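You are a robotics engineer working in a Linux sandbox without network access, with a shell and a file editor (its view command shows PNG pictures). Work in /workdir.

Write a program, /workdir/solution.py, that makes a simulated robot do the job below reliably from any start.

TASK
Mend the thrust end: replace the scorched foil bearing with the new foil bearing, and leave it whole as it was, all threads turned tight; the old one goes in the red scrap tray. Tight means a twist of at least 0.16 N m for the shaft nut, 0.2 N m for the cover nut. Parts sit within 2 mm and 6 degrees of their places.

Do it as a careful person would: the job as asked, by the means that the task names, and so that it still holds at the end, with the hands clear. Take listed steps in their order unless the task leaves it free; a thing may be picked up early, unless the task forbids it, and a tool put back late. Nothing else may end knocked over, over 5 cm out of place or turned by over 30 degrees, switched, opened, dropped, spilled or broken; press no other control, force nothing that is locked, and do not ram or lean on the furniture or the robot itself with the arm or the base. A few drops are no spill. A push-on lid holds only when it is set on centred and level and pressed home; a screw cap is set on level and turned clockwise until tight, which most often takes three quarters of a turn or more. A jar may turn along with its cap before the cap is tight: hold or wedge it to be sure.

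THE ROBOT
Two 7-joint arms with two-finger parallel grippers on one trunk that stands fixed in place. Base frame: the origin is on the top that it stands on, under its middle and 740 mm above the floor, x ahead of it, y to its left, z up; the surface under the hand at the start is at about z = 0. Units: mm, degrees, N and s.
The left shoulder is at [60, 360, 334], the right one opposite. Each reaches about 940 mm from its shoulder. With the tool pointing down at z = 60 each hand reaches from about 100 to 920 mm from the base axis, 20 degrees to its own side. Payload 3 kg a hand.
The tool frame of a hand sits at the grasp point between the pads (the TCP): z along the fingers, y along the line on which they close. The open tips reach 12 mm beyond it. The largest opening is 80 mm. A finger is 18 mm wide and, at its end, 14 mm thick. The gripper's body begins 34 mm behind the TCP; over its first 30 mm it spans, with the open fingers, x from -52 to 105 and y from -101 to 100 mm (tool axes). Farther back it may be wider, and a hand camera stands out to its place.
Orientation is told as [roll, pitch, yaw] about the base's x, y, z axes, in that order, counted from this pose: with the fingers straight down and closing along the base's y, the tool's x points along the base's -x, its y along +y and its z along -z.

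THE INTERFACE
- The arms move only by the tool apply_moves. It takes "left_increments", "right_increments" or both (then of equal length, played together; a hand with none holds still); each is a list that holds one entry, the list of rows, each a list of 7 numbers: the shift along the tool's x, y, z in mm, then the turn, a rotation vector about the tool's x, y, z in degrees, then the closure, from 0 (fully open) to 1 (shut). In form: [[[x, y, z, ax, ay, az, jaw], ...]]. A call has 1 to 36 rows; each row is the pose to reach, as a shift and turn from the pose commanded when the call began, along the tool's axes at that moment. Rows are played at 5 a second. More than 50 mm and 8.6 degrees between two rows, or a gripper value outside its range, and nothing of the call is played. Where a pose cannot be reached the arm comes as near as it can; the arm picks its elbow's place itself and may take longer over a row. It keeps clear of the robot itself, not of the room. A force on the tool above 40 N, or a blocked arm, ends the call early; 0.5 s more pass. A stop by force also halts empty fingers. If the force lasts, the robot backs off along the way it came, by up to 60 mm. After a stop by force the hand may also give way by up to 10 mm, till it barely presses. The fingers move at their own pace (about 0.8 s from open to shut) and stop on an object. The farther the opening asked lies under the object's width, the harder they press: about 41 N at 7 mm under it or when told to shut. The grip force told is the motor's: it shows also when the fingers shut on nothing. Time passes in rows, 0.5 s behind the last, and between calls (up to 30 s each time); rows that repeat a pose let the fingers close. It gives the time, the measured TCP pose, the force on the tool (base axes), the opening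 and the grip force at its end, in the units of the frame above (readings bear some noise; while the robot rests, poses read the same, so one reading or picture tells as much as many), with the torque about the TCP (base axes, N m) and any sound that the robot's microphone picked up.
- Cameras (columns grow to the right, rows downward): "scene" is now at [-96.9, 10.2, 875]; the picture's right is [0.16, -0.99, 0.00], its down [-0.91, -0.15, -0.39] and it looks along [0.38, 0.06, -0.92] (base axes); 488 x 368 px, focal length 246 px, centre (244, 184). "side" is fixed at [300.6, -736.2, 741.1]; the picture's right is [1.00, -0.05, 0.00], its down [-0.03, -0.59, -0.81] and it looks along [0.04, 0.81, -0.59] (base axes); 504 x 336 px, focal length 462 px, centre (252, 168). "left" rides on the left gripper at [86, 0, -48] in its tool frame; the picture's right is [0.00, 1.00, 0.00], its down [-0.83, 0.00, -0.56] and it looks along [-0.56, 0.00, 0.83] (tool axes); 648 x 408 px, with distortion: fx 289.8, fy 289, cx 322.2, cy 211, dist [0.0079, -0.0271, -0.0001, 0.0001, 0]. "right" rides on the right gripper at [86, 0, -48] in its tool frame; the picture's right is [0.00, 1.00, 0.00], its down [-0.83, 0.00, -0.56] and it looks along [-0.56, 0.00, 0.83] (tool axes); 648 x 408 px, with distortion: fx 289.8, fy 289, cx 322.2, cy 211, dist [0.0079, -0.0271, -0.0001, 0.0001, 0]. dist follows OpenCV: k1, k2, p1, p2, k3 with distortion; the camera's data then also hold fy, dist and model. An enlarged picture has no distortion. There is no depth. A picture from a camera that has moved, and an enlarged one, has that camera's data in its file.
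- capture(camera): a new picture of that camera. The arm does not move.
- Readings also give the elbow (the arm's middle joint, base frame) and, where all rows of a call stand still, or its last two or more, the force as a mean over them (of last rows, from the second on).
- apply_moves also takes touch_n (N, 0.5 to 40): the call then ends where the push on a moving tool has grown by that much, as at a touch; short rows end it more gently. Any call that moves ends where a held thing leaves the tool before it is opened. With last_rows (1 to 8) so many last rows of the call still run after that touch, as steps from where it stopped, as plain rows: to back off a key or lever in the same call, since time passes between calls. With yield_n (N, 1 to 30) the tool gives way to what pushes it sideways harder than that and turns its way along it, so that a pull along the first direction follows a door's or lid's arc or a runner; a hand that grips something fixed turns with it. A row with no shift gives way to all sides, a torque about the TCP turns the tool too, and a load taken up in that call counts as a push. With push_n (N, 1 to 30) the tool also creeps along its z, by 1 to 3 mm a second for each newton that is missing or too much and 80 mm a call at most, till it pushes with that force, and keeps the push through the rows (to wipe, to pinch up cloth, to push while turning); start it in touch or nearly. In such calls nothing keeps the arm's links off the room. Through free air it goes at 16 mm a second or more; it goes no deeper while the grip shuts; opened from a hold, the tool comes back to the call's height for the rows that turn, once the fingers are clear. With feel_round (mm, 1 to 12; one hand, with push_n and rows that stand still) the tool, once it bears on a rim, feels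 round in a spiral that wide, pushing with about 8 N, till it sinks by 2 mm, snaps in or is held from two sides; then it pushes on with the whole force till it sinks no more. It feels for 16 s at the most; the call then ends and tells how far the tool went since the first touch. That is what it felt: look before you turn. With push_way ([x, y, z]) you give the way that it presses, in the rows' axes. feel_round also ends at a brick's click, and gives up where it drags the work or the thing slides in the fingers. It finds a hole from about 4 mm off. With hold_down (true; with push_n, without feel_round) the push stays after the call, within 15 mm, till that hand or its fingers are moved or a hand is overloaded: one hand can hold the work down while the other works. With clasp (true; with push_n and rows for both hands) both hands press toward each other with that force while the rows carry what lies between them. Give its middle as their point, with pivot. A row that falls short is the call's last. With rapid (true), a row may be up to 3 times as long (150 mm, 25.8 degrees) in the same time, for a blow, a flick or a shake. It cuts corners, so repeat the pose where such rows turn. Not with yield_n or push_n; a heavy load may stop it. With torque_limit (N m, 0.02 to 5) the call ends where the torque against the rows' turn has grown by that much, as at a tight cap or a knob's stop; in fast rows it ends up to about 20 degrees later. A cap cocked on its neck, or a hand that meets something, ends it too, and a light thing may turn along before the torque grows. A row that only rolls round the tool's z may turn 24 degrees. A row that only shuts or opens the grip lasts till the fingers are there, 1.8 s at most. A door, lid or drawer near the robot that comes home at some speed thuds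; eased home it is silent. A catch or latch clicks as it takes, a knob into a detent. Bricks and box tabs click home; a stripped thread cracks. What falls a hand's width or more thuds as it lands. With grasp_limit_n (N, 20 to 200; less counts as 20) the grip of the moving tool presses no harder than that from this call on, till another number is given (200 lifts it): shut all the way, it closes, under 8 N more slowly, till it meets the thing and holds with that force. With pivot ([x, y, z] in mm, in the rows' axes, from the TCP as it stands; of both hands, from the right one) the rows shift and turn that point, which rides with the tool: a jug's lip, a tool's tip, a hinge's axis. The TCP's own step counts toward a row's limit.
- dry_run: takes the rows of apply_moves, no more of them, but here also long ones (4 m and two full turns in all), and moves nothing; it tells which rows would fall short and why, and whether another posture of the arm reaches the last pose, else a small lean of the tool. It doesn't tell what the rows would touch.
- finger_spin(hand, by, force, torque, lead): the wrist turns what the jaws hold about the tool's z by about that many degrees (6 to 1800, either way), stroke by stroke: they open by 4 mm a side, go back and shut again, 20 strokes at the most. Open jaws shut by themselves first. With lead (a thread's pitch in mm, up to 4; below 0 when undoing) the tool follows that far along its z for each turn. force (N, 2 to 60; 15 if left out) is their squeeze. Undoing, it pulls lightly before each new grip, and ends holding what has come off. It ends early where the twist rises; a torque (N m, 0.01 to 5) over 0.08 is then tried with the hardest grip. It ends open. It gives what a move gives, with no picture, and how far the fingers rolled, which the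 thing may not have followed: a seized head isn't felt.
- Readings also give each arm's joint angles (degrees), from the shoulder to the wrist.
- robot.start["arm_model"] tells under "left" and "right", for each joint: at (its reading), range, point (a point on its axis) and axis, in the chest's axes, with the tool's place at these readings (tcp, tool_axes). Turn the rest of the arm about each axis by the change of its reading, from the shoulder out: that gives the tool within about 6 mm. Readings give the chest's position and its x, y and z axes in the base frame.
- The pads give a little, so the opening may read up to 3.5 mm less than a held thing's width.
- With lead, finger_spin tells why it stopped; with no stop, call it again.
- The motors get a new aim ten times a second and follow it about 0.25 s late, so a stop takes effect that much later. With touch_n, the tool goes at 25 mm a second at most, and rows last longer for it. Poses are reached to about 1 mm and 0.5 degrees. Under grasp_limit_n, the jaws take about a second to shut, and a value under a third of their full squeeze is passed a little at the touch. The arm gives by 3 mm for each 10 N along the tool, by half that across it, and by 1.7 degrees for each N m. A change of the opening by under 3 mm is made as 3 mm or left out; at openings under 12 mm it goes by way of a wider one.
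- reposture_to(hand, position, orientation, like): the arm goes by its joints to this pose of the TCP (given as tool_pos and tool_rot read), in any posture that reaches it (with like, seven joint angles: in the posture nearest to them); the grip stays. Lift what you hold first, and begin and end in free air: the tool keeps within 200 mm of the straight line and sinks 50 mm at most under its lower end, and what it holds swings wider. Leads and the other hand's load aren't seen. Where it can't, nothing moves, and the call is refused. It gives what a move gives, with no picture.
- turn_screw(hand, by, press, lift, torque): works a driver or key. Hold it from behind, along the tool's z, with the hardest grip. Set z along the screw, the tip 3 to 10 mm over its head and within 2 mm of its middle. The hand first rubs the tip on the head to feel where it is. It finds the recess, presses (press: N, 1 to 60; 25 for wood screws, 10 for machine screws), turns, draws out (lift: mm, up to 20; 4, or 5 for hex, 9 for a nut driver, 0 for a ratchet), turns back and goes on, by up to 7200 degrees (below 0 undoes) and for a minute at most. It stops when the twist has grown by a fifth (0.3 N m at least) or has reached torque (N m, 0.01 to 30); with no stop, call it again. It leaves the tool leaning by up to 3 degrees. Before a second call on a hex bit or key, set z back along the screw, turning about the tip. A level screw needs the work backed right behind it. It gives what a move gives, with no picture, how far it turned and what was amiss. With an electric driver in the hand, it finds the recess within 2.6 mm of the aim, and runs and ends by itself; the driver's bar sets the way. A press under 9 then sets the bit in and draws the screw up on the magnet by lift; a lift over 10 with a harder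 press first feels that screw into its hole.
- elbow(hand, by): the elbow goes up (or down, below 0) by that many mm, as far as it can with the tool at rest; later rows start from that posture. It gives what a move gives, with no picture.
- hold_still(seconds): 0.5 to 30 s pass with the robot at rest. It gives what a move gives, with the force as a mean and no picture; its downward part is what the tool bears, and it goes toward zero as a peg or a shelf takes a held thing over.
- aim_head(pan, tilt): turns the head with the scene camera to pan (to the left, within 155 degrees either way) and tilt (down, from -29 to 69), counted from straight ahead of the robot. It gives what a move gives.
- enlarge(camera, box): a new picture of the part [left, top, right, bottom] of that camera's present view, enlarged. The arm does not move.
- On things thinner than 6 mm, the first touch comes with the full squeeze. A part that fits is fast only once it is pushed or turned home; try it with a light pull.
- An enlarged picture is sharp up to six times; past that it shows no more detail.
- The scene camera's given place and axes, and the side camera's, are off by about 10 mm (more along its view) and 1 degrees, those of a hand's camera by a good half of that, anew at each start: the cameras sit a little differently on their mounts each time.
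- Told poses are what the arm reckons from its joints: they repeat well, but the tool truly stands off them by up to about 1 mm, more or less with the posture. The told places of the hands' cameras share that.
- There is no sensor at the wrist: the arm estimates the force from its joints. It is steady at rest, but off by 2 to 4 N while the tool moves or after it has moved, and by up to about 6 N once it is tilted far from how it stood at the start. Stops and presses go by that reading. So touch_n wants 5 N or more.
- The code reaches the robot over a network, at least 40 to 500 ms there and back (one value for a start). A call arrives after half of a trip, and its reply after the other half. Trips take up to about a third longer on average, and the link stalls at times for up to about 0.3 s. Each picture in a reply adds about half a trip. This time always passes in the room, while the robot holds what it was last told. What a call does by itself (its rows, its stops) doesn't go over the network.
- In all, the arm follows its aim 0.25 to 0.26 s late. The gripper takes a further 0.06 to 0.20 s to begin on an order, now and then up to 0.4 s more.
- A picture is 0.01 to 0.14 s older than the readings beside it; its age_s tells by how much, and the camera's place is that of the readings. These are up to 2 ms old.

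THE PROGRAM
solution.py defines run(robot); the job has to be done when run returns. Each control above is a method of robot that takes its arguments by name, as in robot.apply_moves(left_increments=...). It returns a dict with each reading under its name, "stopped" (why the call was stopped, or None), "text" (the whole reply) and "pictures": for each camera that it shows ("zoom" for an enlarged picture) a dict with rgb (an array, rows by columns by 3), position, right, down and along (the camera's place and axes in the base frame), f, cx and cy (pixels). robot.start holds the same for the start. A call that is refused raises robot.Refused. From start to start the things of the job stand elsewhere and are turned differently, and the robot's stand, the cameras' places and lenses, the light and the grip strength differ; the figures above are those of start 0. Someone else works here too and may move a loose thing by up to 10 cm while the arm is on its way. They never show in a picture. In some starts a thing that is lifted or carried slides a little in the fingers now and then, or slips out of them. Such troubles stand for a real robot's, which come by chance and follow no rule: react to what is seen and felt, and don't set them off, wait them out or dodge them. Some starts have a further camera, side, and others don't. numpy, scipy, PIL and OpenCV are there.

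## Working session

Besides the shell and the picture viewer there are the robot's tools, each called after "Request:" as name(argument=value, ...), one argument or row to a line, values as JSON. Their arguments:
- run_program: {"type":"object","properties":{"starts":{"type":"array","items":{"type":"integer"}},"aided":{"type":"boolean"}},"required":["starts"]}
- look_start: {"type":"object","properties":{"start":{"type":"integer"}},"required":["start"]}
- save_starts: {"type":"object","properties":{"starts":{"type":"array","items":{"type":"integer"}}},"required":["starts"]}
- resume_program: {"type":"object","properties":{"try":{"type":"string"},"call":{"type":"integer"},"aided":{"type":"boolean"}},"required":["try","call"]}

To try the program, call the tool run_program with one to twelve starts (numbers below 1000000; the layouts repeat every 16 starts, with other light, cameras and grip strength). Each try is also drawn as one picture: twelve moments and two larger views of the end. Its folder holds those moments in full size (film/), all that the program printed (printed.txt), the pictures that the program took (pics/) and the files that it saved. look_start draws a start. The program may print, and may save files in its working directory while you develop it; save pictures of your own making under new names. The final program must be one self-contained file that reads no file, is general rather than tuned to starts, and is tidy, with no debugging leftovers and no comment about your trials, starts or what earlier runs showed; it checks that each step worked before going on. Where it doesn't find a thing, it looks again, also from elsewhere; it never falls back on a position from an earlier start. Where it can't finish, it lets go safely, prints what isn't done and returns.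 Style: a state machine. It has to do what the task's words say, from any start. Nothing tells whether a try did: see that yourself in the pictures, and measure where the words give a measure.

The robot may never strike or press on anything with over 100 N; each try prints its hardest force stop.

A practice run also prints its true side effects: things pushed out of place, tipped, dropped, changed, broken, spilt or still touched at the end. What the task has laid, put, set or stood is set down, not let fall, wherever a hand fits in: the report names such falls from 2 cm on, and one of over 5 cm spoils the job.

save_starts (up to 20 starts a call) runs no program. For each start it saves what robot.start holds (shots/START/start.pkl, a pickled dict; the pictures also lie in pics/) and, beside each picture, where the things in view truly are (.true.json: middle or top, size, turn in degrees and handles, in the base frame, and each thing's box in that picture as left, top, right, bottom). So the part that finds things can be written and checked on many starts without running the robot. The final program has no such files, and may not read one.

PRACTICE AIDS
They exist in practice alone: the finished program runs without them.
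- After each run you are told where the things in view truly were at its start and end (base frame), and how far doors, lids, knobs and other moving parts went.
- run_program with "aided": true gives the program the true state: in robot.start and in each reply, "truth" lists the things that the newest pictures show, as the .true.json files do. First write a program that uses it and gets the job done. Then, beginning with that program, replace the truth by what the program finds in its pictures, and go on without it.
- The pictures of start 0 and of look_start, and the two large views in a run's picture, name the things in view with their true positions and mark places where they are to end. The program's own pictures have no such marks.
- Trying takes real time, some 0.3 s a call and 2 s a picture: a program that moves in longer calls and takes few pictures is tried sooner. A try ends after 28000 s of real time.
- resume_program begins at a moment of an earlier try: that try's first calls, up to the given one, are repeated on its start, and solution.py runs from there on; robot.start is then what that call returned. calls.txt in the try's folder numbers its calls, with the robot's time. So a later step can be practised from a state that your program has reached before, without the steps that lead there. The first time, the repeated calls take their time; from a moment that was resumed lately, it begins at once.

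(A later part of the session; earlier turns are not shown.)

```bash
cd /workdir; cat dev/src/60_job.py
```

```text
# ------------------------------------------------------------------ the job

SURVEY_POSES = [pose_at((400, -520, 400), -90), pose_at((420, -300, 420), 0), pose_at((420, -300, 420), 100),
                pose_at((560, -40, 400), 180), pose_at((420, 60, 420), 190), pose_at((380, 200, 400), 120),
                pose_at((380, 200, 420), -45)]
FURTHER_POSES = [pose_at((330, -60, 400), 160), pose_at((580, -150, 400), 60)]
WAIST = 5.0                 # how far beyond the grasp point a part's gripped band lies
LOW_THINGS = 15.0           # up to this height the map can't tell how high a thing is
STUD_SIDESTEP = 40.0        # yaw from the line of the studs at which the hand passes between them
BY_POST = 40.0
EASEL_NUDGES = 12, 25, 40   # by how much the hand may ease the leaflet back to get at a part that lies against it
TWIST_NOISE = 0.1           # N m by which the twist that the arm reckons may be off
MOST_STROKES = 24
MOST_TROUBLES = 7           # for one step on one part
MOST_STEPS = 250


class State(Enum):
    SURVEY = auto()
    CALIBRATE = auto()
    MAP = auto()
    RECORD = auto()
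    PLAN = auto()
    UNSCREW = auto()
    LIFT_OFF = auto()
    STOW = auto()
    SCRAP = auto()
    FETCH = auto()
    SEAT = auto()
    TIGHTEN = auto()
    SEARCH = auto()
    INSPECT = auto()
    RECOVER = auto()
    GIVE_UP = auto()
    RETIRE = auto()
    DONE = auto()


class Job:
    """The state machine. Each state is a method that returns the next state, or raises Trouble.

    The right arm does the work; the left one only fetches or scraps where the right one can't reach.
    """

    def __init__(self, robot):
        self.robot = robot
        self.right, self.left = self.arms = Arm(robot, "right"), Arm(robot, "left")
        nut_grips = [Grip(14.5, 25, 34), Grip(22, 25, 34, cost=80), Grip(3, 15.5, 26, cost=80)]
        bearing_grips = [Grip(30.5, 49, 62)]
        self.nuts = [Part(f"{side} cover nut", COVER_NUT, (x, 0, FLANGE_TOP), STUD_TOP, nut_grips, twist=0.2)
                     for side, x in (("right", STUD_OFFSET), ("left", -STUD_OFFSET))]
        cover_grips = [Grip(73, 25.5, 42), Grip(80, 25.5, 42), Grip(18, 65.5, WIDEST), Grip(32, 65.5, WIDEST)]
        self.cover = Part("cover", COVER, (0, 0, HOUSING_TOP), 97, cover_grips)
        self.shaft_nut = Part("shaft nut", SHAFT_NUT, (0, 0, 104), SHAFT_TOP, nut_grips, twist=0.16)
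        self.runner = Part("runner", RUNNER, (0, 0, 84), SHAFT_TOP, [Grip(20.5, 23.5, 40), Grip(8, 53, 66)])
        self.old = Part("scorched bearing", OLD_BEARING, (0, 0, 54), SHAFT_TOP, bearing_grips)
        self.new = Part("new bearing", NEW_BEARING, (0, 0, 54), SHAFT_TOP, bearing_grips, status=LOST)
        self.strip_order = [*self.nuts, self.cover, self.shaft_nut, self.runner, self.old]
        self.build_order = [self.new, self.runner, self.shaft_nut, self.cover, *self.nuts]
        self.room = Room(self.arms, robot.start["pictures"]["scene"]["position"], [*self.strip_order, self.new])
        self.arm, self.scrapper, self.part = self.right, self.right, None
        self.views, self.outlooks = [], SURVEY_POSES + FURTHER_POSES
        self.cover_places, self.records = [], {}
        self.troubles, self.resume = Counter(), State.SURVEY

    def run(self):
        state = State.SURVEY
        for _ in range(MOST_STEPS):
            if state is State.DONE:
                return
            state = self.step(state)
        self.step(self.step(State.GIVE_UP))

    def step(self, state):
        try:
            return getattr(self, state.name.lower())()
        except (Trouble, self.robot.Refused) as trouble:
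            print(f"{state.name.lower()}{f' ({self.part.name})' if self.part else ''}: {trouble}")
            if state in (State.GIVE_UP, State.RETIRE):
                return State.RETIRE if state is State.GIVE_UP else State.DONE
            if state is not State.RECOVER:
                self.resume = state if state in (State.SURVEY, State.CALIBRATE, State.MAP) else State.PLAN
            self.troubles[state, self.part] += 1
            return State.RECOVER if self.troubles[state, self.part] < MOST_TROUBLES else State.GIVE_UP

    # ---- states: finding things

    def survey(self):
        self.use(self.right)
        self.look_round(len(SURVEY_POSES))
        self.cover_places = [place for place in spot(self.views, COVER, HOUSING_TOP) if self.room.robot_gap(place) > 100]
        if not self.cover_places:
            raise Trouble("the thrust end is not in sight")
        return State.CALIBRATE

    def calibrate(self):
        if not self.cover_places:
            return State.SURVEY
        arm, place = self.arm, self.cover_places.pop(0)
        self.room.survey(self.views)
        self.travel(pose_at(place + 220 * UP, arm.middle_yaw(place)))
        frame, score = fit([arm.look(place + 60 * UP, 110)], COVER, COVER.postures(place, [0]), [28, 28, 0, 0, 0, 10])
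        if score < FAIR_MATCH:
            raise Trouble("what was spotted is not the cover")
        self.cover_places.append(frame.place)
        fixture = frame.turned(180 * (frame.yaw > 0)) @ Frame(-self.cover.seat)
        features = [(part.shape, Frame(part.seat)) for part in (self.cover, *self.nuts)]
        self.room.fixture = self.calibrate_on(fixture, features, 135, 85)
        for part in self.strip_order:
            part.frame = self.seat_of(part)
        self.views = [view.remounted(arm.mount) for view in self.views]
        return State.MAP

    def map(self):
        if self.troubles[State.MAP, None]:
            self.look_round(2)
        self.room.tray = tray_in(self.views)
        if self.room.tray is None:
            raise Trouble("the red scrap tray is not in sight")
        for place in spot(self.views, NEW_BEARING):
            nearest = sorted(self.views, key=lambda view: (not view.shows(place, 20), view.pixel_size(place)))[:2]
            frame, score = fit(nearest, NEW_BEARING, [Frame(place)], [10, 10, 0, 0, 0, 0])
            if score > FAIR_MATCH:
                self.new.frame, self.new.status = frame, LOOSE
                self.room.survey(self.views)
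                self.records[HOME] = Record(self.views[-len(SURVEY_POSES):], self.room.clouds())
                return State.PLAN
        raise Trouble("the new bearing is not in sight")

    def record(self):
        """Take the wide views again with the cover off, to have them at hand if a part should get lost."""
        self.use(self.right)
        self.records[LOOSE] = Record(self.look_again(self.records[HOME]), self.room.clouds())
        return State.PLAN

    def search(self):
        part = self.part
        self.use_afresh(self.right)
        finds = []
        for place in self.clues(part):
            finds.append(self.examine(part, place))
            frame, score = best_of(finds)
            if score > (GOOD_MATCH if np.linalg.norm(frame.place - part.frame.place) < 20 else SURE_MATCH):
                break
        if score < GOOD_MATCH:
            raise Trouble("it is nowhere to be seen")
        seat, frame = self.seat_of(part), frame.turned(180 * (frame.axes[:, 0] @ part.frame.axes[:, 0] < 0))
        crosswise = not part.shape.is_round and abs(frame.axes[:, 0] @ seat.axes[:, 1]) > 0.1
        if gap(frame.place, seat.place) < 6 and frame.tilt < (15 if part.twist else 4) and not crosswise:
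            self.note_on_post(part, frame.place if gap(frame.place, seat.place) > 2 else seat.place, frame.place[2])
        else:
            self.note_loose(part, frame)
        return State.PLAN

    def plan(self):
        stripping = self.old.status in ON_POST
        for self.part in self.room.parts:
            if self.part.status == LOST:
                return State.SEARCH
            if self.part.status == HELD:
                if self.part is self.old:
                    return State.SCRAP
                return State.STOW if stripping or self.part.askew or self.arm is self.left else State.SEAT
        if self.cover.status == LOOSE and LOOSE not in self.records:
            return State.RECORD
        if stripping:
            for self.part in self.strip_order:
                if self.part.status in ON_POST:
                    return State.UNSCREW if self.part.twist else State.LIFT_OFF
                if gap(self.part.frame.place, self.room.fixture.place) < HOUSING_RADIUS + 10:
                    return State.FETCH
        for self.part in (self.old, *self.build_order):
            if self.part.status == LOOSE:
                return State.FETCH
            if self.part.status == PERCHED:
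                return State.TIGHTEN if self.part.twist else State.LIFT_OFF
        return State.INSPECT

    # ---- states: taking apart

    def unscrew(self):
        nut, arm = self.part, self.use_afresh(self.right)
        first, last = self.straddle(nut, 1)
        lead, rise = (last - first) / 360 * THREAD_PITCH, np.inf
        for _ in range(MOST_STROKES):
            foot = nut.frame.place[2]
            arm.roll(0, last, arm.aim[2] + lead)
            if not arm.holds(nut):
                raise Trouble(f"the fingers shut to {arm.width:.0f} mm")
            if (foot + lead > nut.rest - 0.6 or rise < 0.3 * lead) and self.pulls_free(nut):
                self.draw_off(nut, Frame((*nut.frame.place[:2], arm.pose[2] - nut.grip.height)))
                return State.PLAN
            arm.roll(nut.grip.opening, first, foot + lead + nut.grip.height)
            rise = self.see_on_post(nut, foot + lead, 3) - foot
        raise Trouble("it does not come off")

    def lift_off(self):
        part, arm = self.part, self.use_afresh(self.right)
        place = part.frame.outward(part.grip.height * UP)
        poses = np.array([pose_at(place, yaw) for yaw in self.yaws_on_post(part)])
        pose = self.room.choose(arm, poses, 0, part.grip.opening, FIXTURE_TOP)
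        if pose is None:
            raise Trouble("the hand can't get at it")
        arm.set_opening(part.grip.opening)
        self.travel(at_height(pose, max(pose[2] + 25, SHAFT_TOP + 22)))
        self.see_on_post(part, part.frame.place[2], 3)
        self.shut_on(part, at_height(pose, part.frame.place[2] + part.grip.height))
        self.draw_off(part, part.frame)
        return State.PLAN

    def stow(self):
        """Put the held part on a free place, as near to upright as the hand can turn it.

        What can't be stood up yet is laid across the arm's reach, where the hand can lean to either end of it.
        """
        part, arm = self.part, self.arm
        shared = self.arms if arm is self.left or part is self.old else [arm]
        saved_for = self.cover if part in self.nuts and self.cover.status in ON_POST else None
        for tries, place in zip(range(16), self.room.free_spots(part, shared, saved_for)):
            poses, axes = self.layings(part, place, PITCHES if part.askew else [0])
            unrest = part.shape.unrest(slant(axes))
            lengthwise = abs(axes @ direction(arm.azimuth(place))) * (slant(axes) > part.shape.tipping)
            costs = 3 * unrest + 0.3 * np.hypot(*poses.T[4:]) + 80 * lengthwise
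            costs[unrest > unrest.min() + 12 + 2 * tries] = np.inf
            pose = self.room.choose(arm, poses, costs, part.grip.opening, tries=6)
            if pose is not None:
                self.hover(pose, 27)
                if self.room.is_bare(arm.look(), place, part):
                    self.lower_and_let_go(part, pose, part.grip.opening)
                    return State.PLAN
        raise Trouble("there is no free place for it")

    def scrap(self):
        part, room = self.part, self.room
        pose = self.tray_pose(part)
        if pose is not None:
            self.hover(pose, 50)
            lookout, room.tray = self.arm.aim, self.find_tray()
            if gap(room.tray.place, lookout) > 45 or self.arm.aim is not lookout:
                return State.SCRAP
            pose = self.tray_pose(part)
        if pose is None:
            self.scrapper = self.left if self.arm is self.right else self.right
            return State.STOW
        self.lower_and_let_go(part, pose, part.grip.width + 8)
        return State.PLAN

    # ---- states: building up

    def fetch(self):
        part = self.part
        first, second = self.arms[::-1] if part is self.old and self.scrapper is self.left else self.arms
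        for arm, nudge in [(first, 0), (second, 0), *product([first], EASEL_NUDGES)]:
            self.use_afresh(arm)
            pose = self.grasp_pose(part, nudge)
            if pose is not None:
                break
        else:
            raise Trouble("neither hand can get at it")
        if not arm.calibrated:
            sights = sorted((other for other in self.room.standing_parts() if other.status not in ON_POST or other is self.cover),
                            key=lambda other: 9 * other.frame.tilt + abs(gap(other.frame.place, arm.shoulder) - 430))
            sight = sights[self.troubles[State.FETCH, part] % len(sights)]
            self.calibrate_on(sight.frame, [(sight.shape, Frame((0, 0, 0)))], sight.shape.height, 70)
            return State.FETCH
        arm.set_opening(part.grip.opening)
        planned, grasp = part.frame, part.frame.inverse() @ Frame(pose[:3], tool_axes(pose))
        for more, span in ((60, 14), (0, 4)):
            self.hover(pose, more)
            if self.room.in_sight(arm, arm.aim, part.frame.outward(part.shape.middle)):
                self.see_loose(part, span)
            if gap(part.frame.place, planned.place) > 8 or slant(part.frame.axes[:, 2] @ planned.axes) > 8:
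                return State.FETCH
            pose = pose_of(part.frame @ grasp, pose[3])
        arm.move(at_height(pose, arm.aim[2]))
        self.shut_on(part, pose, loosely=part.frame.tilt > 6 or abs(grasp.place @ grasp.axes)[0] > 3)
        self.take_up(part, part.frame)
        if part.askew and planned.tilt < 6:
            self.room.bare &= gap(CELLS, planned.place) > 20       # no place to set a part down for a plain grip
        arm.slide_to(arm.aim[2] + 15, 5)
        return State.PLAN

    def seat(self):
        part, arm = self.part, self.arm
        yaws = self.yaws_on_post(part)
        pose = self.room.choose(arm, self.seatings(part, yaws), 0, part.grip.opening, FIXTURE_TOP)
        if pose is None:
            raise Trouble("the hand can't bring it to its post")
        self.travel(at_height(pose, pose[2] + max(part.entry, SHAFT_TOP) - part.rest + 16))
        if not self.check_grip(part) and not self.troubles[State.SEAT, part]:
            raise Trouble("it does not sit straight in the fingers")
        poses = self.seatings(part, yaws)
        pose = poses[abs(poses[:, 3] - arm.aim[3]).argmin()]
        arm.move(at_height(pose, arm.aim[2]), at_height(pose, pose[2] + part.entry - part.rest + 5))
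        if (abs(arm.pose - arm.aim) > PLAY).any() or gap(arm.aim, pose) > 0.3:
            arm.move(at_height(pose, arm.aim[2]))
        self.push_home(part)
        arm.load = None
        self.note_on_post(part, self.seat_of(part).place, part.rest)
< truncated lines 300-442 >
...s = self.arm.stances(place, pitches)
        axes = tool_axes(poses)
        poses[:, :2] -= (axes @ part.in_hand.outward(part.shape.middle))[:, :2]
        poses[:, 2] -= (np.vstack([part.in_hand.outward(part.shape.points), FINGERTIPS]) @ axes[:, 2].T).min(0)
        return poses, axes @ part.in_hand.axes[:, 2]

    def graspings(self, part, offset):
        """Tool poses at which the fingers close round a loose part, off its middle by an offset along the pads."""
        band = part.frame.outward((part.grip.height - WAIST) * UP)
        poses = self.arm.stances(band, PITCHES, heading(part.frame.axes[:, 2]), 5)
        axes = tool_axes(poses)
        poses[:, :3] += axes @ [offset, 0, -WAIST]
        poses[:, 2] = np.maximum(poses[:, 2], part.floor + 1.2 - (FINGERTIPS @ axes[:, 2].T).min(0))
        return poses

    def grasp_costs(self, part, poses, plain, nudge):
        """How far each grasp is from square on the part, from one that can stand it upright, and from having room."""
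        arm, axis = self.arm, part.frame.axes[:, 2] @ tool_axes(poses)
        tilts = slant(axis @ tool_axes(arm.stances(poses[0, :3], PITCHES)[:len(PITCHES)]).transpose(0, 2, 1))
        lean, skew = np.hypot(*poses.T[4:]), abs(axis[:, 1])
        costs = 2 * part.shape.unrest(tilts).min(0) + 0.5 * lean + 230 * skew + 300 * (skew > 0.36)
        if part.frame.tilt < 6:
            costs += 150 * ((lean > 0) | (not plain))
            if not part.shape.is_round:
                aside = abs((poses[:, 3] - part.frame.yaw + 180) % 360 - 180)
                costs += np.minimum(aside, 210 - aside)
        costs += np.min([self.room.rate(arm, poses, part.grip.opening, part.floor + low, part, nudge) + 12 * low
                         for low in (0, LOW_THINGS)], 0)
        solid = part.frame.outward(part.shape.solid)
        return np.array([np.inf if np.isinf(cost) or hand_meets(pose, part.grip.opening, solid) else cost
                         for pose, cost in zip(poses, costs)])

    def tray_pose(self, part):
        """The best way to stand the held part in the tray: upright in its middle, else aside or leaning."""
        tray = self.room.tray
        places = tray.outward(lattice([-25, 0, 25], [-22, 0, 22], [TRAY_FLOOR]))
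        poses, axes = map(np.concatenate, zip(*(self.layings(part, place, [-20, -10, 0, 10, 20]) for place in places)))
        costs = gap(poses, tray.place) + 2 * slant(axes)
        return self.room.choose(self.arm, poses, costs, part.grip.width + 8, TRAY_FLOOR, 80)

    def grasp_pose(self, part, nudge):
        """Pick the grip and the pose to take a loose part; None if the arm has no way."""
        ways = []
        for offset, part.grip in product((0, -6, 6), part.grips):
            if not ways or min(cost for _, _, cost in ways) > 100:
                poses = self.graspings(part, offset)
                costs = self.grasp_costs(part, poses, not ways, nudge) + 25 * abs(offset) + part.grip.cost
                ways += zip([part.grip] * len(poses), poses, costs)
        grips, poses, costs = zip(*ways)
        best = self.room.best_in_reach(self.arm, np.array(poses), np.array(costs), 150)
        part.grip = grips[best or 0]
        return None if best is None else poses[best]

    # ---- looking

    def look_round(self, count):
        """Add wide views from the next outlooks."""
        for pose in self.outlooks[:count]:
            if self.try_travel(pose):
                self.views.append(self.arm.look())
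        self.outlooks = self.outlooks[count:] + self.outlooks[:count]

    def look_again(self, record):
        """Wide views from the poses of a record."""
        views = []
        for earlier in record.views:
            if self.try_travel(earlier.pose):
                self.arm.set_opening(WIDEST)
                views.append(self.arm.look())
        return views

    def clues(self, part):
        """Places to look for a lost part: where it was last, its post, and where the bench has changed."""
        room, last, post = self.room, part.frame.outward(part.shape.middle), self.seat_of(part).place
        yield last
        if gap(last, post) >= BY_POST:
            yield post
        record = self.records.get(self.cover.status, self.records.get(LOOSE, self.records[HOME]))
        views = self.look_again(record)
        room.tray, room.easel = tray_in(views) or room.tray, easel_in(views) or room.easel
        yield from room.changes(record, views, part.shape) + [room.tray.place] * (part is self.old)

    def examine(self, part, place):
        """Look closely for a lost part near a place, from the fixture's far side; returns its best frame and match."""
        arm, shape, room = self.arm, part.shape, self.room
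        finds = [self.look_at_post(part)] if gap(place, self.seat_of(part).place) < BY_POST else []
        if finds and finds[0][1] > SURE_MATCH and not room.is_taken(shape, finds[0][0]):
            return finds[0]
        span, middle = max(16, 0.45 * shape.radius) + 12 * (self.troubles[State.SEARCH, part] % 3), arm.middle_yaw(place)
        places, views = room.footings(place, span), []
        facing = np.clip((heading(room.fixture.place - place) - middle + 180) % 360 - 180, -95, 95) + middle
        above = [pose_at(places[-1] + (shape.height + 110) * UP, facing + aside) for aside in (-50, 50, 0)]
        afar = [view.pose for view in sorted(self.records[HOME].views, key=lambda view: view.pixel_size(place))]
        for pose in above + afar:
            if len(views) < 2 and room.in_sight(arm, self.cleared(pose), places[0] + shape.middle) and self.try_travel(pose):
                views.append(arm.look(places[0] + shape.middle, shape.radius + span + 8 + np.ptp(places, 0)[2] / 2))
        finds += [fit_lying(views, shape, places, span)] if views else []
        return best_of([(part.frame, 0), *(find for find in finds if not room.is_taken(shape, find[0]))])

    def calibrate_on(self, anchor, features, top, radius):
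        """Calibrate the hand's camera on things that stand round `anchor`; returns where that truly is."""
        arm, views = self.arm, []
        middle, target = arm.middle_yaw(anchor.place), anchor.outward(top * UP)
        for yaw, aside, height in ((130, 0, 120), (60, 45, 75), (0, 0, 135), (-60, -45, 75), (-130, 0, 100), (-20, 25, 60)):
            if self.try_travel(pose_at(target + aside * direction(anchor.yaw) + height * UP, middle + yaw)):
                views.append(arm.look(target, radius))
        mount, anchor, miss = calibrate(views, anchor, features, arm.mount)
        if miss > 0.4:
            raise Trouble("the views from the hand do not agree")
        arm.mount, arm.calibrated = mount, True
        return anchor

    def find_tray(self):
        """Look for the tray from here, then from the outlooks."""
        view = self.arm.look()
        for _ in self.outlooks:
            tray = tray_in([view])
            if tray is not None:
                return tray
            self.look_round(1)
            view = self.views[-1]
        raise Trouble("the red scrap tray is not in sight")

    def look_at_post(self, part):
        """Look from two sides for a lost part anywhere on its post; returns the best frame and its match."""
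        arm, seat, views = self.arm, self.seat_of(part), []
        reach = (part.entry - part.seat[2]) / 2 + 2
        guess = seat @ Frame((reach - 2) * UP)
        for aside in (-70, 70):
            self.travel(pose_at((*seat.place[:2], 205), arm.middle_yaw(seat.place) + aside))
            views.append(arm.look(guess.outward(part.shape.height * UP), part.shape.radius + reach))
        frame, score = fit(views, part.shape, [guess], [8, 8, reach, 0, 0, 0])
        return best_of([(frame, score), fit(views, part.shape, [frame], [4, 4, 4, 10, 10, 0])])

    def see_on_post(self, part, foot, reach):
        """Measure and return the height of a part's foot on its post, which is within `reach` of `foot`."""
        guess = Frame((*part.frame.place[:2], foot), part.frame.axes)
        view = self.arm.look(guess.outward(part.shape.height * UP), part.shape.radius + reach + 4)
        frame, score = fit([view], part.shape, [guess], [0, 1.2, reach, 0, 0, 0], self.arm.tool.axes)
        if score < FAIR_MATCH:
            raise Trouble("it is not seen on its post")
        self.note_on_post(part, guess.place, frame.place[2])
        return frame.place[2]

    def note_on_post(self, part, place, foot):
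        part.frame, part.grip = Frame((*place[:2], foot), self.room.fixture.axes), part.grips[0]
        seated = np.linalg.norm(part.frame.place - self.seat_of(part).place) < 1.7
        part.status = HOME if seated and not part.twist and not part.fell else PERCHED

    def see_loose(self, part, span):
        """Measure where a loose part lies, within `span` of its place."""
        shape = part.shape
        view = self.arm.look(part.frame.outward(shape.middle), shape.radius + span + 12)
        spin = 0 if shape.is_round and not 6 < part.frame.tilt < 174 else min(span, 10)
        frame, score = fit([view], shape, [part.frame], [span, span, 0, 0, 0, spin])
        if score < FAIR_MATCH:
            raise Trouble("it is not where it was")
        self.note_loose(part, frame)

    def note_loose(self, part, frame):
        scrapped = part is self.old and not part.fell and self.room.in_tray(frame.outward(part.shape.middle), 10)
        part.frame, part.status = frame, SCRAPPED if scrapped else LOOSE

    def check_grip(self, part):
        """See how far the held part has slid or turned in the fingers. False if it is not seen straight in them."""
        arm, shape = self.arm, part.shape
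        guess = arm.tool @ part.in_hand
        view = arm.look(guess.outward(shape.height * UP), shape.radius + 10)
        yaws, spin = ([0], 0) if shape.is_round else (range(-80, 100, 20), 10)
        frame, score = fit([view], shape, [guess.turned(yaw) for yaw in yaws], [0, 0.5, 9, 0, 0, spin], arm.tool.axes)
        if score > FAIR_MATCH:
            seen = arm.tool.inverse() @ frame
            part.in_hand = Frame(seen.place * UP, seen.axes)
        return score > FAIR_MATCH

    # ---- handling

    def shut_on(self, part, pose, loosely=False):
        """Go down round the part from right above it, and grip it; a tumbled part may be taken at any width."""
        arm = self.arm
        if arm.feel_down(pose[2], 2.5) and arm.aim[2] > pose[2] + 3:
            raise Trouble("the fingers met something on the way down")
        arm.set_opening(0)
        if loosely and arm.width > 10 and not arm.holds(part):
            part.grip = part.grip._replace(width=arm.width)
        if not arm.holds(part):
            raise Trouble(f"the fingers shut to {arm.width:.0f} mm")

    def take_up(self, part, frame):
        """Note that the gripped part, last seen at `frame`, goes with the hand from now on."""
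        arm = self.arm
        part.in_hand, part.askew = arm.tool.inverse() @ frame, max(frame.tilt, np.hypot(*arm.aim[4:])) > 6
        part.askew |= part.grip is not part.grips[0] or gap(part.in_hand.place, (0, 0)) > 4
        if not part.askew:
            yaw = 0 if part.shape.is_round else (frame.yaw - arm.pose[3] + 90) % 180 - 90
            part.in_hand = Frame(part.in_hand.place * UP, TOOL_DOWN).turned(yaw)
        part.status, part.fell, arm.load = HELD, False, part

    def draw_off(self, part, frame):
        """Pull a gripped part up its post until it is clear."""
        arm = self.arm
        self.take_up(part, frame)
        top = arm.aim[2] + max(part.entry, SHAFT_TOP) - frame.place[2] + 8
        if part is self.old:
            arm.slide_to(arm.aim[2] + 20)
        arm.slide_to(top, 5)
        if not arm.holds(part):
            raise Trouble("it stayed behind")

    def straddle(self, nut, sense):
        """Put the open fingers round a nut; returns the yaws between which to turn it (1: off, -1: on)."""
        arm, place = self.arm, nut.frame.outward(nut.grip.height * UP)
        middle = arm.middle_yaw(place)
        if gap(arm.aim, place) > 3 or arm.aim[2] > place[2] + 8:
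            arm.set_opening(nut.grip.opening)
            self.travel(pose_at(place + 25 * UP, middle - 0.6 * sense * ROLL_RANGE))
            self.see_on_post(nut, nut.frame.place[2], 4)
            place = nut.frame.outward(nut.grip.height * UP)
            arm.move(pose_at(place + 23 * UP, arm.aim[3]))
            if arm.feel_down(place[2], 2.5):
                raise Trouble("the fingers met something on the way down")
        else:
            arm.move(pose_at(place, arm.aim[3]))
        ends = []
        for way in (-sense, sense):
            yaws = (middle + way * angle for angle in np.arange(ROLL_RANGE, 0, -30))
            ends.append(next((yaw for yaw in yaws if arm.reaches([pose_at(place, yaw)])), middle))
        if ends[0] == ends[1]:
            raise Trouble("the wrist can't turn there")
        arm.roll(nut.grip.opening, ends[0], place[2])
        return ends

    def pulls_free(self, nut):
        """Try the gripped nut with a light pull."""
        arm = self.arm
        z, force = arm.aim[2], arm.force[2]
        arm.slide_to(z + 4.5)
        if force - arm.force[2] < 6.5 and arm.pose[2] > z + 2 and arm.holds(nut):
            return True
        arm.slide_to(z)
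        return False

    def push_home(self, part):
        """Lower the held part on its post until it bears on its seat, easing it on where it catches."""
        arm, near = self.arm, 2.0 if part.twist else 1.2

        def proud():
            return (arm.tool @ part.in_hand).place[2] - part.rest

        for attempt, force in enumerate((14, 14, 24, 24, 0)):
            if not arm.feel_down(arm.aim[2] - proud() - 7):
                raise Trouble("it met nothing on its post")
            if proud() > near:
                self.check_grip(part)
            if proud() < near:
                return
            if force and (attempt % 2 or proud() > part.entry - part.rest - 4):
                arm.play([arm.aim] * 2, push_n=8, feel_round=3)
            elif force:
                arm.press_down(arm.aim[2] - proud() - 9, force, 8 * (part.shape.is_round and not part.twist))
        raise Trouble(f"it catches {proud():.0f} mm above its seat")

    def lower_and_let_go(self, part, pose, opening):
        """Set the held part down at a pose, feeling for the last of the way, and see where it stays."""
        arm = self.arm
        self.hover(pose)
        if not arm.feel_down(pose[2] - 12):
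            raise Trouble("it met nothing to stand on")
        frame = arm.tool @ part.in_hand
        place = at_height(frame.place, TRAY_FLOOR * self.room.in_tray(frame.place))
        arm.load, part.status, part.frame = None, LOST, frame if part.askew else Frame(place).turned(frame.yaw)
        arm.set_opening(opening)
        arm.slide_to(arm.aim[2] + 50, 15)
        if not part.askew:
            self.see_loose(part, 10)


def run(robot):
    Job(robot).run()
```

```bash
cd /workdir; sed -n 296,446p dev/src/60_job.py
```

```text
            arm.move(at_height(pose, arm.aim[2]))
        self.push_home(part)
        arm.load = None
        self.note_on_post(part, self.seat_of(part).place, part.rest)
        arm.set_opening(part.grip.opening)
        if not part.twist:
            arm.slide_to(arm.aim[2] + 25, 8)
        if self.see_on_post(part, part.rest + 2, 6) > part.rest + 2.5:
            raise Trouble(f"it stands {part.frame.place[2] - part.rest:.1f} mm too high")
        return State.PLAN

    def tighten(self):
        nut, arm = self.part, self.use(self.right)
        first, last = self.straddle(nut, -1)
        lead, stalls = (first - last) / 360 * THREAD_PITCH, 0       # the last strokes that took it no lower
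        for _ in range(MOST_STROKES):
            foot = nut.frame.place[2]
            press = 2.0 if foot > nut.rest - 1.5 else 0.0
            arm.roll(0, last, arm.aim[2] - lead - press)
            if not arm.holds(nut):
                raise Trouble(f"the fingers shut to {arm.width:.0f} mm")
            arm.roll(nut.grip.opening, first, max(foot - lead, nut.seat[2]) + nut.grip.height)
            stalls = stalls + 1 if foot - self.see_on_post(nut, foot - lead, 3) < 0.5 * lead else 0
            if stalls > 1 and nut.frame.place[2] < nut.seat[2] + 1.5:
                proved = arm.meets_twist(nut.twist + TWIST_NOISE)
                if proved or stalls > 5:
                    print(f"the {nut.name} {'holds' if proved else 'turns no more, but is not shown to hold'} {nut.twist} N m")
                    nut.status = HOME
                    return State.PLAN
            elif stalls > 3:
                print(f"the {nut.name} does not go down its thread")
                self.troubles[State.TIGHTEN, nut] += 1
                return State.UNSCREW if self.troubles[State.TIGHTEN, nut] < MOST_TROUBLES else State.GIVE_UP
        raise Trouble("it does not get tight")

    def inspect(self):
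        arm, place = self.use(self.right), self.room.fixture.place
        self.part = None
        self.travel(pose_at(place + 240 * UP, self.room.fixture.yaw + 90))
        view = arm.look(place + 130 * UP, 80)
        for part in (self.cover, *self.nuts):
            frame, score = fit([view], part.shape, [self.seat_of(part)], [0, 1.2, 5, 0, 0, 0], arm.tool.axes)
            if score < FAIR_MATCH or abs(frame.place[2] - part.seat[2]) > 3:
                self.part = part
                raise Trouble("it is not seen in its seat")
        return State.RETIRE

    # ---- states: trouble and ending

    def recover(self):
        arm, part = self.arm, self.part
        arm.read(self.robot.hold_still(seconds=0.5))
        self.room.shunned.append(arm.aim)
        if arm.load is not None and arm.holds(arm.load):
            arm.load.askew = True
        elif part is not None:
            if arm.load is not None:
                part.frame, part.fell = Frame(arm.tool.place, (arm.tool @ part.in_hand).axes), True
            part.status, arm.load = LOST, None
            arm.set_opening(min(max(part.grip.opening, arm.width + 6), WIDEST))
        self.rise()
        self.use_afresh(arm)
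        return self.resume

    def give_up(self):
        if self.arm.load is not None and self.arm.holds(self.arm.load):
            self.part = self.arm.load
            self.stow()
        return State.RETIRE

    def retire(self):
        undone = [f"the {part.name} is {part.status}" for part in self.build_order if part.status != HOME]
        if self.old.status != SCRAPPED:
            undone.insert(0, f"the {self.old.name} is {self.old.status}")
        print("Not done: " + "; ".join(undone) + "." if undone else "The bearing is replaced and the thrust end is whole.")
        arm = self.arm
        if arm.load is not None and arm.holds(arm.load):
            arm.feel_down(arm.load.grip.height - 5, 2.5)
        arm.load = None
        arm.set_opening(min(max(arm.opening, arm.width + 8), WIDEST))
        self.rise(60)
        return State.DONE

    # ---- getting about

    def use(self, arm):
        """Make this the working arm, with the other one parked out of its way."""
        other = self.left if arm is self.right else self.right
        if not other.parked:
            self.arm = other
            self.travel(other.rest)
        self.arm, arm.parked, other.parked = arm, False, True
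        return arm

    def use_afresh(self, arm):
        """Take an arm into use for a new piece of work, unwinding it high over the bench if it needs that."""
        if self.use(arm).is_wound and self.cleared(arm.neutral)[2] == arm.neutral[2]:
            if any(map(self.try_travel, (arm.neutral, at_height(arm.aim, arm.neutral[2]), at_height(arm.aim, 330)))):
                arm.unwind()
        return arm

    def travel(self, pose):
        self.arm.move(*self.room.route(self.arm, pose))

    def cleared(self, pose):
        """The pose, raised as far as it takes to be well clear of everything."""
        return at_height(pose, max(pose[2], self.room.clear_heights(self.arm, pose[None])[0]))

    def hover(self, pose, more=0.0):
        self.travel(self.cleared(pose) + [0, 0, more, 0, 0, 0])

    def try_travel(self, pose):
        """Go to a pose, or higher where it is not clear. False if it is out of reach."""
        pose = self.cleared(pose)
        reached = self.arm.reaches(self.room.route(self.arm, pose))
        if reached:
            self.travel(pose)
        return reached

    def rise(self, more=1.0):
        """Go straight up until the hand is clear, first easing the wrist if it is at its end."""
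        arm = self.arm
        z = self.cleared(arm.aim)[2] + more
        if not arm.reaches([at_height(arm.aim, z)]):
            arm.move(arm.aim + np.clip(arm.middle_yaw(arm.aim) - arm.aim[3], -20, 20) * np.eye(6)[3])
        arm.slide_to(z, 12)

    def seat_of(self, part):
        return self.room.fixture @ Frame(part.seat)

    def yaws_on_post(self, part):
        """The yaws at which a part is brought to its post or taken from it."""
        middle = self.arm.middle_yaw(self.seat_of(part).place)
        if part.twist:
            return middle + np.arange(ROLL_RANGE, 0, -30)
        sidesteps = [0] if part is self.cover else [-STUD_SIDESTEP, STUD_SIDESTEP]
        yaws = self.room.fixture.yaw + lattice(180.0 * np.arange(-2, 4), sidesteps).sum(1)
        return yaws[abs(yaws - middle) < ROLL_RANGE]

    def seatings(self, part, yaws):
        """Tool poses that bring the held part to rest on its post, at each of the yaws."""
        rest = Frame((*self.seat_of(part).place[:2], part.rest))
        return np.array([pose_of(rest.turned(yaw) @ part.in_hand.inverse(), yaw) for yaw in yaws])

    def layings(self, part, place, pitches):
        """Tool poses that lay the held part on a place, and the way its axis then points."""
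        poses = self.arm.stances(place, pitches)
        axes = tool_axes(poses)
        poses[:, :2] -= (axes @ part.in_hand.outward(part.shape.middle))[:, :2]
        poses[:, 2] -= (np.vstack([part.in_hand.outward(part.shape.points), FINGERTIPS]) @ axes[:, 2].T).min(0)
        return poses, axes @ part.in_hand.axes[:, 2]
```

```bash
cd /workdir; cat dev/src/50_room.py
```

```text
# ------------------------------------------------------------------ what stands where, and ways round it

HOME, PERCHED, HELD = "in its seat", "on its post, but not home", "in the hand"
LOOSE, SCRAPPED, LOST = "lying loose", "in the scrap tray", "not found"
ON_POST = (HOME, PERCHED)
THREAD_LENGTH, THREAD_PITCH = 7.0, 1.0


class Grip(NamedTuple):
    height: float       # of the grasp point over the part's foot
    width: float        # of the fingers on the part
    opening: float      # of the fingers clear of it
    cost: float = 0.0   # for a grip that holds less well


class Record(NamedTuple):
    """Wide views of the bench, and where the movable things were in them."""
    views: list
    clouds: dict


class Part:
    """A part of the job.

    seat: its foot in the fixture's frame; entry: the foot's height where it first meets its post;
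    grips: how to take it upright, then other ways for when it has tumbled; twist: how tight a nut has to be.
    A held part is `askew` if it may not sit straight in the fingers. One that `fell` is set down anew wherever it lands.
    """

    def __init__(self, name, shape, seat, entry, grips, twist=None, status=HOME):
        self.name, self.shape, self.seat, self.entry = name, shape, np.array(seat, float), entry
        self.grips, self.grip, self.twist, self.status = grips, grips[0], twist, status
        self.frame, self.in_hand, self.askew, self.fell = None, None, False, False
        self.rest = self.seat[2] + (THREAD_LENGTH if twist else 0)

    @property
    def cloud(self):
        return self.frame.outward(self.shape.points)

    @property
    def floor(self):
        return max(self.cloud[:, 2].min(), 0)


def block(frame, half, top):
    return frame.outward(lattice([-half[0], half[0]], [-half[1], half[1]], [0, top]))


def distance_to_segment(points, a, b):
    along = np.clip((points - a) @ (b - a) / ((b - a) @ (b - a)), 0, 1)
    return np.linalg.norm(points - a - along[..., None] * (b - a), axis=-1)


class Room:
    """The bench as known so far. It judges hand poses by the room they leave and finds the ways between them."""

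    def __init__(self, arms, head, parts):
        self.parts = parts
        self.fixture = self.tray = self.easel = None
        self.shunned = []       # poses at which something went wrong
        self.bare = np.zeros(BENCH_SHAPE, bool)
        self.unknown = np.full(BENCH_SHAPE, TALLEST, np.float32)
        self.robot_parts = [(np.zeros(3), 100 * UP, 55), (100 * UP, np.array(head, float), 30)]
        for arm in arms:
            foot = arm.shoulder * [1, 1, 0]
            self.robot_parts += [(foot, arm.shoulder + 40 * UP, 65), (foot + [0, 0, 45], foot + [-70, 0, 45], 92)]
        self.by_robot = self.robot_gap(CELLS) < 75

    def robot_gap(self, points):
        return np.min([distance_to_segment(points, a, b) - radius for a, b, radius in self.robot_parts], 0)

    def survey(self, views):
        """Map the bare top and all that stands on it beside the things of the job."""
        self.easel = easel_in(views)
        self.bare, self.unknown = carve(views, [self.fixture_cloud(), *self.clouds().values()] if self.fixture else [])
        self.unknown[self.by_robot | (CELLS[..., 0] < 30)] = 0

    def fixture_cloud(self):
        housing = self.fixture.outward(np.vstack([arc(HOUSING_RADIUS + 3, z) for z in (PLATE_TOP, HOUSING_TOP)]))
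        return np.vstack([housing, block(self.fixture, [PLATE_HALF + 2] * 2, PLATE_TOP + 5),
                          block(self.fixture, (68, 35), FIXTURE_TOP)])

    def clouds(self):
        """Point clouds round the known things that can be moved."""
        clouds = {part: part.frame.outward(part.shape.grown(1.1)) for part in self.standing_parts()}
        clouds["tray"] = block(self.tray, TRAY_HALF + 4, TRAY_RIM)
        if self.easel:
            clouds["easel"] = self.easel.outward(easel_points(4))
        return clouds

    def in_tray(self, points, border=0):
        return (abs(self.tray.inward(points)[..., :2]) < TRAY_HALF - border).all(-1)

    def standing_parts(self, without=None):
        return [part for part in self.parts if part is not without and part.frame and part.status not in (HELD, LOST)]

    def is_taken(self, shape, frame):
        """Whether a shape at this frame would fill the space of the housing or of a known part."""
        solid = frame.outward(shape.solid)
        radii = gap(solid, self.fixture.place)
        inside = [(radii > BORE_RADIUS) & (radii < HOUSING_RADIUS - 3) & (solid[:, 2] < HOUSING_TOP - 3)]
        inside += [part.shape.contains(part.frame.inward(solid)) for part in self.standing_parts()]
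        return np.any(inside, 0).mean() > 0.15

    def known_heights(self, parts):
        """The heights of the fixture, the tray and these parts."""
        heights = np.zeros(BENCH_SHAPE, np.float32)

        def rise(where, z):
            heights[:] = np.maximum(heights, where * z)

        if self.fixture:
            x, y, _ = np.moveaxis(abs(self.fixture.inward(CELLS)), -1, 0)
            rise(np.maximum(x, y) < PLATE_HALF, PLATE_TOP)
            rise(np.hypot(x - PLATE_HALF + 13, y - PLATE_HALF + 13) < 8, PLATE_TOP + 9)
            rise(np.hypot(x, y) < HOUSING_RADIUS, HOUSING_TOP)
            rise(np.hypot(x, y) < 8, SHAFT_TOP)
            rise(np.hypot(x - STUD_OFFSET, y) < 4, STUD_TOP)
        if self.tray:
            rise(self.in_tray(CELLS, -2), np.where(self.in_tray(CELLS, 7), TRAY_FLOOR, TRAY_RIM))
        for part in parts:
            cells, levels = np.column_stack(cell_of(part.cloud)[::-1]).astype(np.int32), np.round(part.cloud[:, 2])
            for z in np.unique(levels):
                rise(cv2.fillConvexPoly(np.zeros(BENCH_SHAPE, np.uint8), cv2.convexHull(cells[levels >= z]), 1), z)
        return heights

    def other_heights(self, nudge=0):
        """The heights of what is no part of the job: the easel, as if nudged back by so much, and all that is unknown."""
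        if self.easel is None:
            return self.unknown
        slack, local = 2 if self.fixture else 25, self.easel.inward(CELLS)[..., :2] - [nudge, 0]
        card = np.minimum((local[..., 0] + EASEL_HALF[0] + slack) / EASEL_LEAN, 1) * (EASEL_TOP + 5)
        return np.maximum(self.unknown, card * (abs(local) < EASEL_HALF + slack).all(-1), dtype=np.float32)

    def heights(self, without=None, nudge=0):
        return np.maximum(self.other_heights(nudge), self.known_heights(self.standing_parts(without)))

    def ground(self):
        """The heights of the faces that are wide enough for a part to lie on."""
        heights = self.known_heights([part for part in self.parts if part.status in ON_POST])
        return cv2.morphologyEx(heights, cv2.MORPH_OPEN, disc(4))

    def footings(self, place, span):
        """The place at each of the commonest levels of the ground round it, the lowest first."""
        levels = Counter(self.ground()[gap(CELLS, place) < span]).most_common(2) or [(0, 0)]
        return [at_height(place, level) for level, _ in sorted(levels)]

    def changes(self, record, views, shape):
        """Places where the views differ from those on record for no known reason, the likeliest first.

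        Where a thing has left since, the bare top is to be expected.
        """
        now, then = self.clouds(), record.clouds
        moved = [thing for thing in {*now, *then}
                 if thing not in now or thing not in then or np.linalg.norm(now[thing].mean(0) - then[thing].mean(0)) > 4]
        arrived, left = ([clouds[thing] for thing in moved if thing in clouds] for clouds in (now, then))
        middles, scores = CELLS + self.ground()[..., None] * UP + shape.middle, [np.zeros(BENCH_SHAPE)] * 2
        for view in views:
            earlier = min(record.views, key=lambda other: abs(other.pose - view.pose).max())
            hidden, uncovered, known = (cv2.dilate(view.covered(clouds), disc(1)) for clouds in (
                arrived + view.fingers(), left, [self.fixture_cloud(), *now.values()]))
            strange = np.where(uncovered, 0.6 * (1 - view.colours()["top"]) * (1 - known), view.changes(earlier))
            scores.append(ring_mean(view.sample(strange * (1 - hidden), middles), 0, min(0.8 * shape.radius, 35)))
        score = np.sort(scores, 0)[-3:].mean(0) * np.where(self.bare | (self.unknown < 45), 1, 0.5)
        found = peaks([score], shape.radius + 10, 4)
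        return [place for place, value in found if value > 0.5 * found[0][1]]

    def in_sight(self, arm, pose, place):
        """Whether the hand's camera at a pose has a place in its picture, with no tall thing in between."""
        lens, moved = arm.lens, Frame(pose[:3], tool_axes(pose)) @ arm.first_tool.inverse()
        ray = np.linspace(place, moved.outward(lens.camera.place), 100)
        return lens.shows(moved.inward(place), 20) and (self.other_heights()[cell_of(ray)] <= np.maximum(ray[:, 2], 45)).all()

    def clear_heights(self, arm, poses):
        """For each pose, the height of the grasp point at which the arm passes over everything."""
        heights, (hand, links, _) = self.heights(), arm.body(poses, max(arm.opening, arm.width))
        needs = [(cv2.dilate(heights, disc(margin / CELL))[cell_of(points)] - points[..., 2]).max(1)
                 for points, margin in ((hand, 15), (links, 10 + LINK_MARGIN))]
        return np.maximum(*needs) + poses[:, 2] + 18

    def route(self, arm, goal):
        """Straight up, across on a taut line over all that is in the way, and straight down to the goal."""
        if gap(arm.aim, goal) < 4 and abs(arm.aim[3:] - goal[3:]).max() < 3:
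            return [at_height(goal, max(goal[2], arm.aim[2])), goal]
        poses = np.array([arm.aim] + arm.path(arm.aim, [goal], 15, 8))
        poses[:, 2] = np.maximum(poses[:, 2], self.clear_heights(arm, poses))
        corners = [0]
        while corners[-1] < len(poses) - 1:
            ahead = np.arange(corners[-1] + 1, len(poses))
            corners.append(ahead[np.argmax((poses[ahead, 2] - poses[corners[-1], 2] - 0.5) / (ahead - corners[-1]))])
        return [poses[0], *poses[corners], poses[-1], goal]

    def rate(self, arm, poses, opening, above=0.0, without=None, nudge=0):
        """The cost of each pose for the arm; infinite where it meets something that stands higher than `above`."""
        heights, (hand, links, wrist) = self.heights(without, nudge), arm.body(poses, opening)

        def clear(points, margin):
            under = cv2.dilate(heights, disc(margin / CELL))[cell_of(points)]
            return ((points[..., 2] > under + 2) | (under <= above + 1)).all(1)

        margins = np.max([margin * (clear(hand, margin) & clear(links, 2 * margin + LINK_MARGIN)) for margin in MARGINS], 0)
        stretch, lowest = np.linalg.norm(wrist - arm.shoulder, axis=1), np.hstack([hand, links])[..., 2].min(1)
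        costs = (np.interp(margins, (1, 3, 10, 30), (200, 70, 25, 0)) + 0.02 * abs(poses[:, 3] - arm.aim[3])
                 + 0.12 * np.maximum(abs(poses[:, 3] - arm.middle_yaw(poses[0])) - 50, 0)
                 + 0.7 * np.maximum(65 - self.robot_gap(np.hstack([hand[:, ::5], links[:, ::3]])).min(1), 0)
                 + 2 * np.maximum(250 - stretch, 0) + np.maximum(stretch - 690, 0))
        for pose in self.shunned:
            costs += 90 * (abs(poses - pose) < [25, 25, np.inf, 22, 12, 12]).all(1)
        return np.where((margins == 0) | (stretch < 222) | (stretch > 730) | (lowest < -1), np.inf, costs)

    def best_in_reach(self, arm, poses, costs, tries=40):
        """Index of the cheapest of the poses that the arm can get to from above, or None."""
        for _ in range(tries):
            best = costs.argmin()
            if np.isinf(costs[best]):
                break
            pose = poses[best]
            if arm.reaches(self.route(arm, at_height(pose, pose[2] + 90)) + [pose]):
                return best
            costs = costs + 30 * (abs(poses - pose) <= [20, 20, 20, 12, 7, 7]).all(1)
            costs[best] = np.inf
        return None

    def choose(self, arm, poses, costs, opening, above=0.0, tries=40):
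        """The best of the poses that leaves room round the hand and is in reach, or None."""
        best = self.best_in_reach(arm, poses, costs + self.rate(arm, poses, opening, above), tries)
        return None if best is None else poses[best]

    def free_spots(self, part, arms, saved_for=None):
        """Bare places to stand a part on: near the fixture, with room to work, and well within reach of these arms.

        A part that has to be righted gets more room. The best place for the part `saved_for` is left free.
        """
        cells, radius, more = CELLS[::4, ::4], part.shape.radius, 100 * part.askew
        room, headroom = (CELL * cv2.distanceTransform(free.astype(np.uint8), cv2.DIST_L2, 5)[::4, ::4]
                          for free in (self.bare, self.other_heights() < 45))
        away, by_robot = gap(cells, self.fixture.place), self.robot_gap(cells)
        lacks = [radius + 20 - room, 130 + radius - away, 120 - by_robot, 110 + radius - gap(cells, self.tray.place)]
        costs = (abs(away - 130 - more) + 1.5 * np.maximum(radius + 120 + more / 2 - headroom, 0)
                 + np.maximum(radius + 60 - room, 0) + 3 * np.maximum(radius + 180 - by_robot, 0))
        costs += 4 * np.maximum(310 - headroom - away, 0)       # hemmed in between the fixture and a tall thing
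        good = room > radius + 5
        taken = [(other, other.frame.place) for other in self.standing_parts()]
        taken += zip([saved_for], self.free_spots(saved_for, arms)) if saved_for else []
        for other, place in taken:
            space = gap(cells, place) - radius - other.shape.radius
            good &= space > 25
            costs += 12 * np.maximum(45 + more / 3 - space, 0)
        for reach in (gap(cells, arm.shoulder) for arm in arms):
            lacks += [285 - reach, reach - 700]
            costs += 1.5 * np.maximum(350 + more - reach, 0) + 6 * np.maximum(abs(reach - 480) - 165, 0)
        lack = np.max(lacks, 0)
        good &= lack < 40
        costs += (2000 + 20 * lack) * (lack >= 0)               # a cramped place only if there is no other
        while good.any():
            place = cells[good][costs[good].argmin()]
            good &= gap(cells, place) > 45
            yield place

    def is_bare(self, view, place, carried):
        """Whether a wide view from the hand that carries a part still shows the bare top round a place."""
        top, load = view.colours()["top"], carried.shape.grown(1.6 if carried.askew else 1)
        shown = 1 - view.covered([*view.fingers(), (view.tool @ carried.in_hand).outward(load)])
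        seen = view.sample(cv2.erode(shown, disc(8)), CELLS) > 0.9
        seen &= gap(CELLS, place) < carried.shape.radius + 25
        covered = seen & (view.sample(top, CELLS) < 0.5)
        if covered.sum() * CELL ** 2 < 250:
            return True
        self.bare &= ~covered
        return False
```

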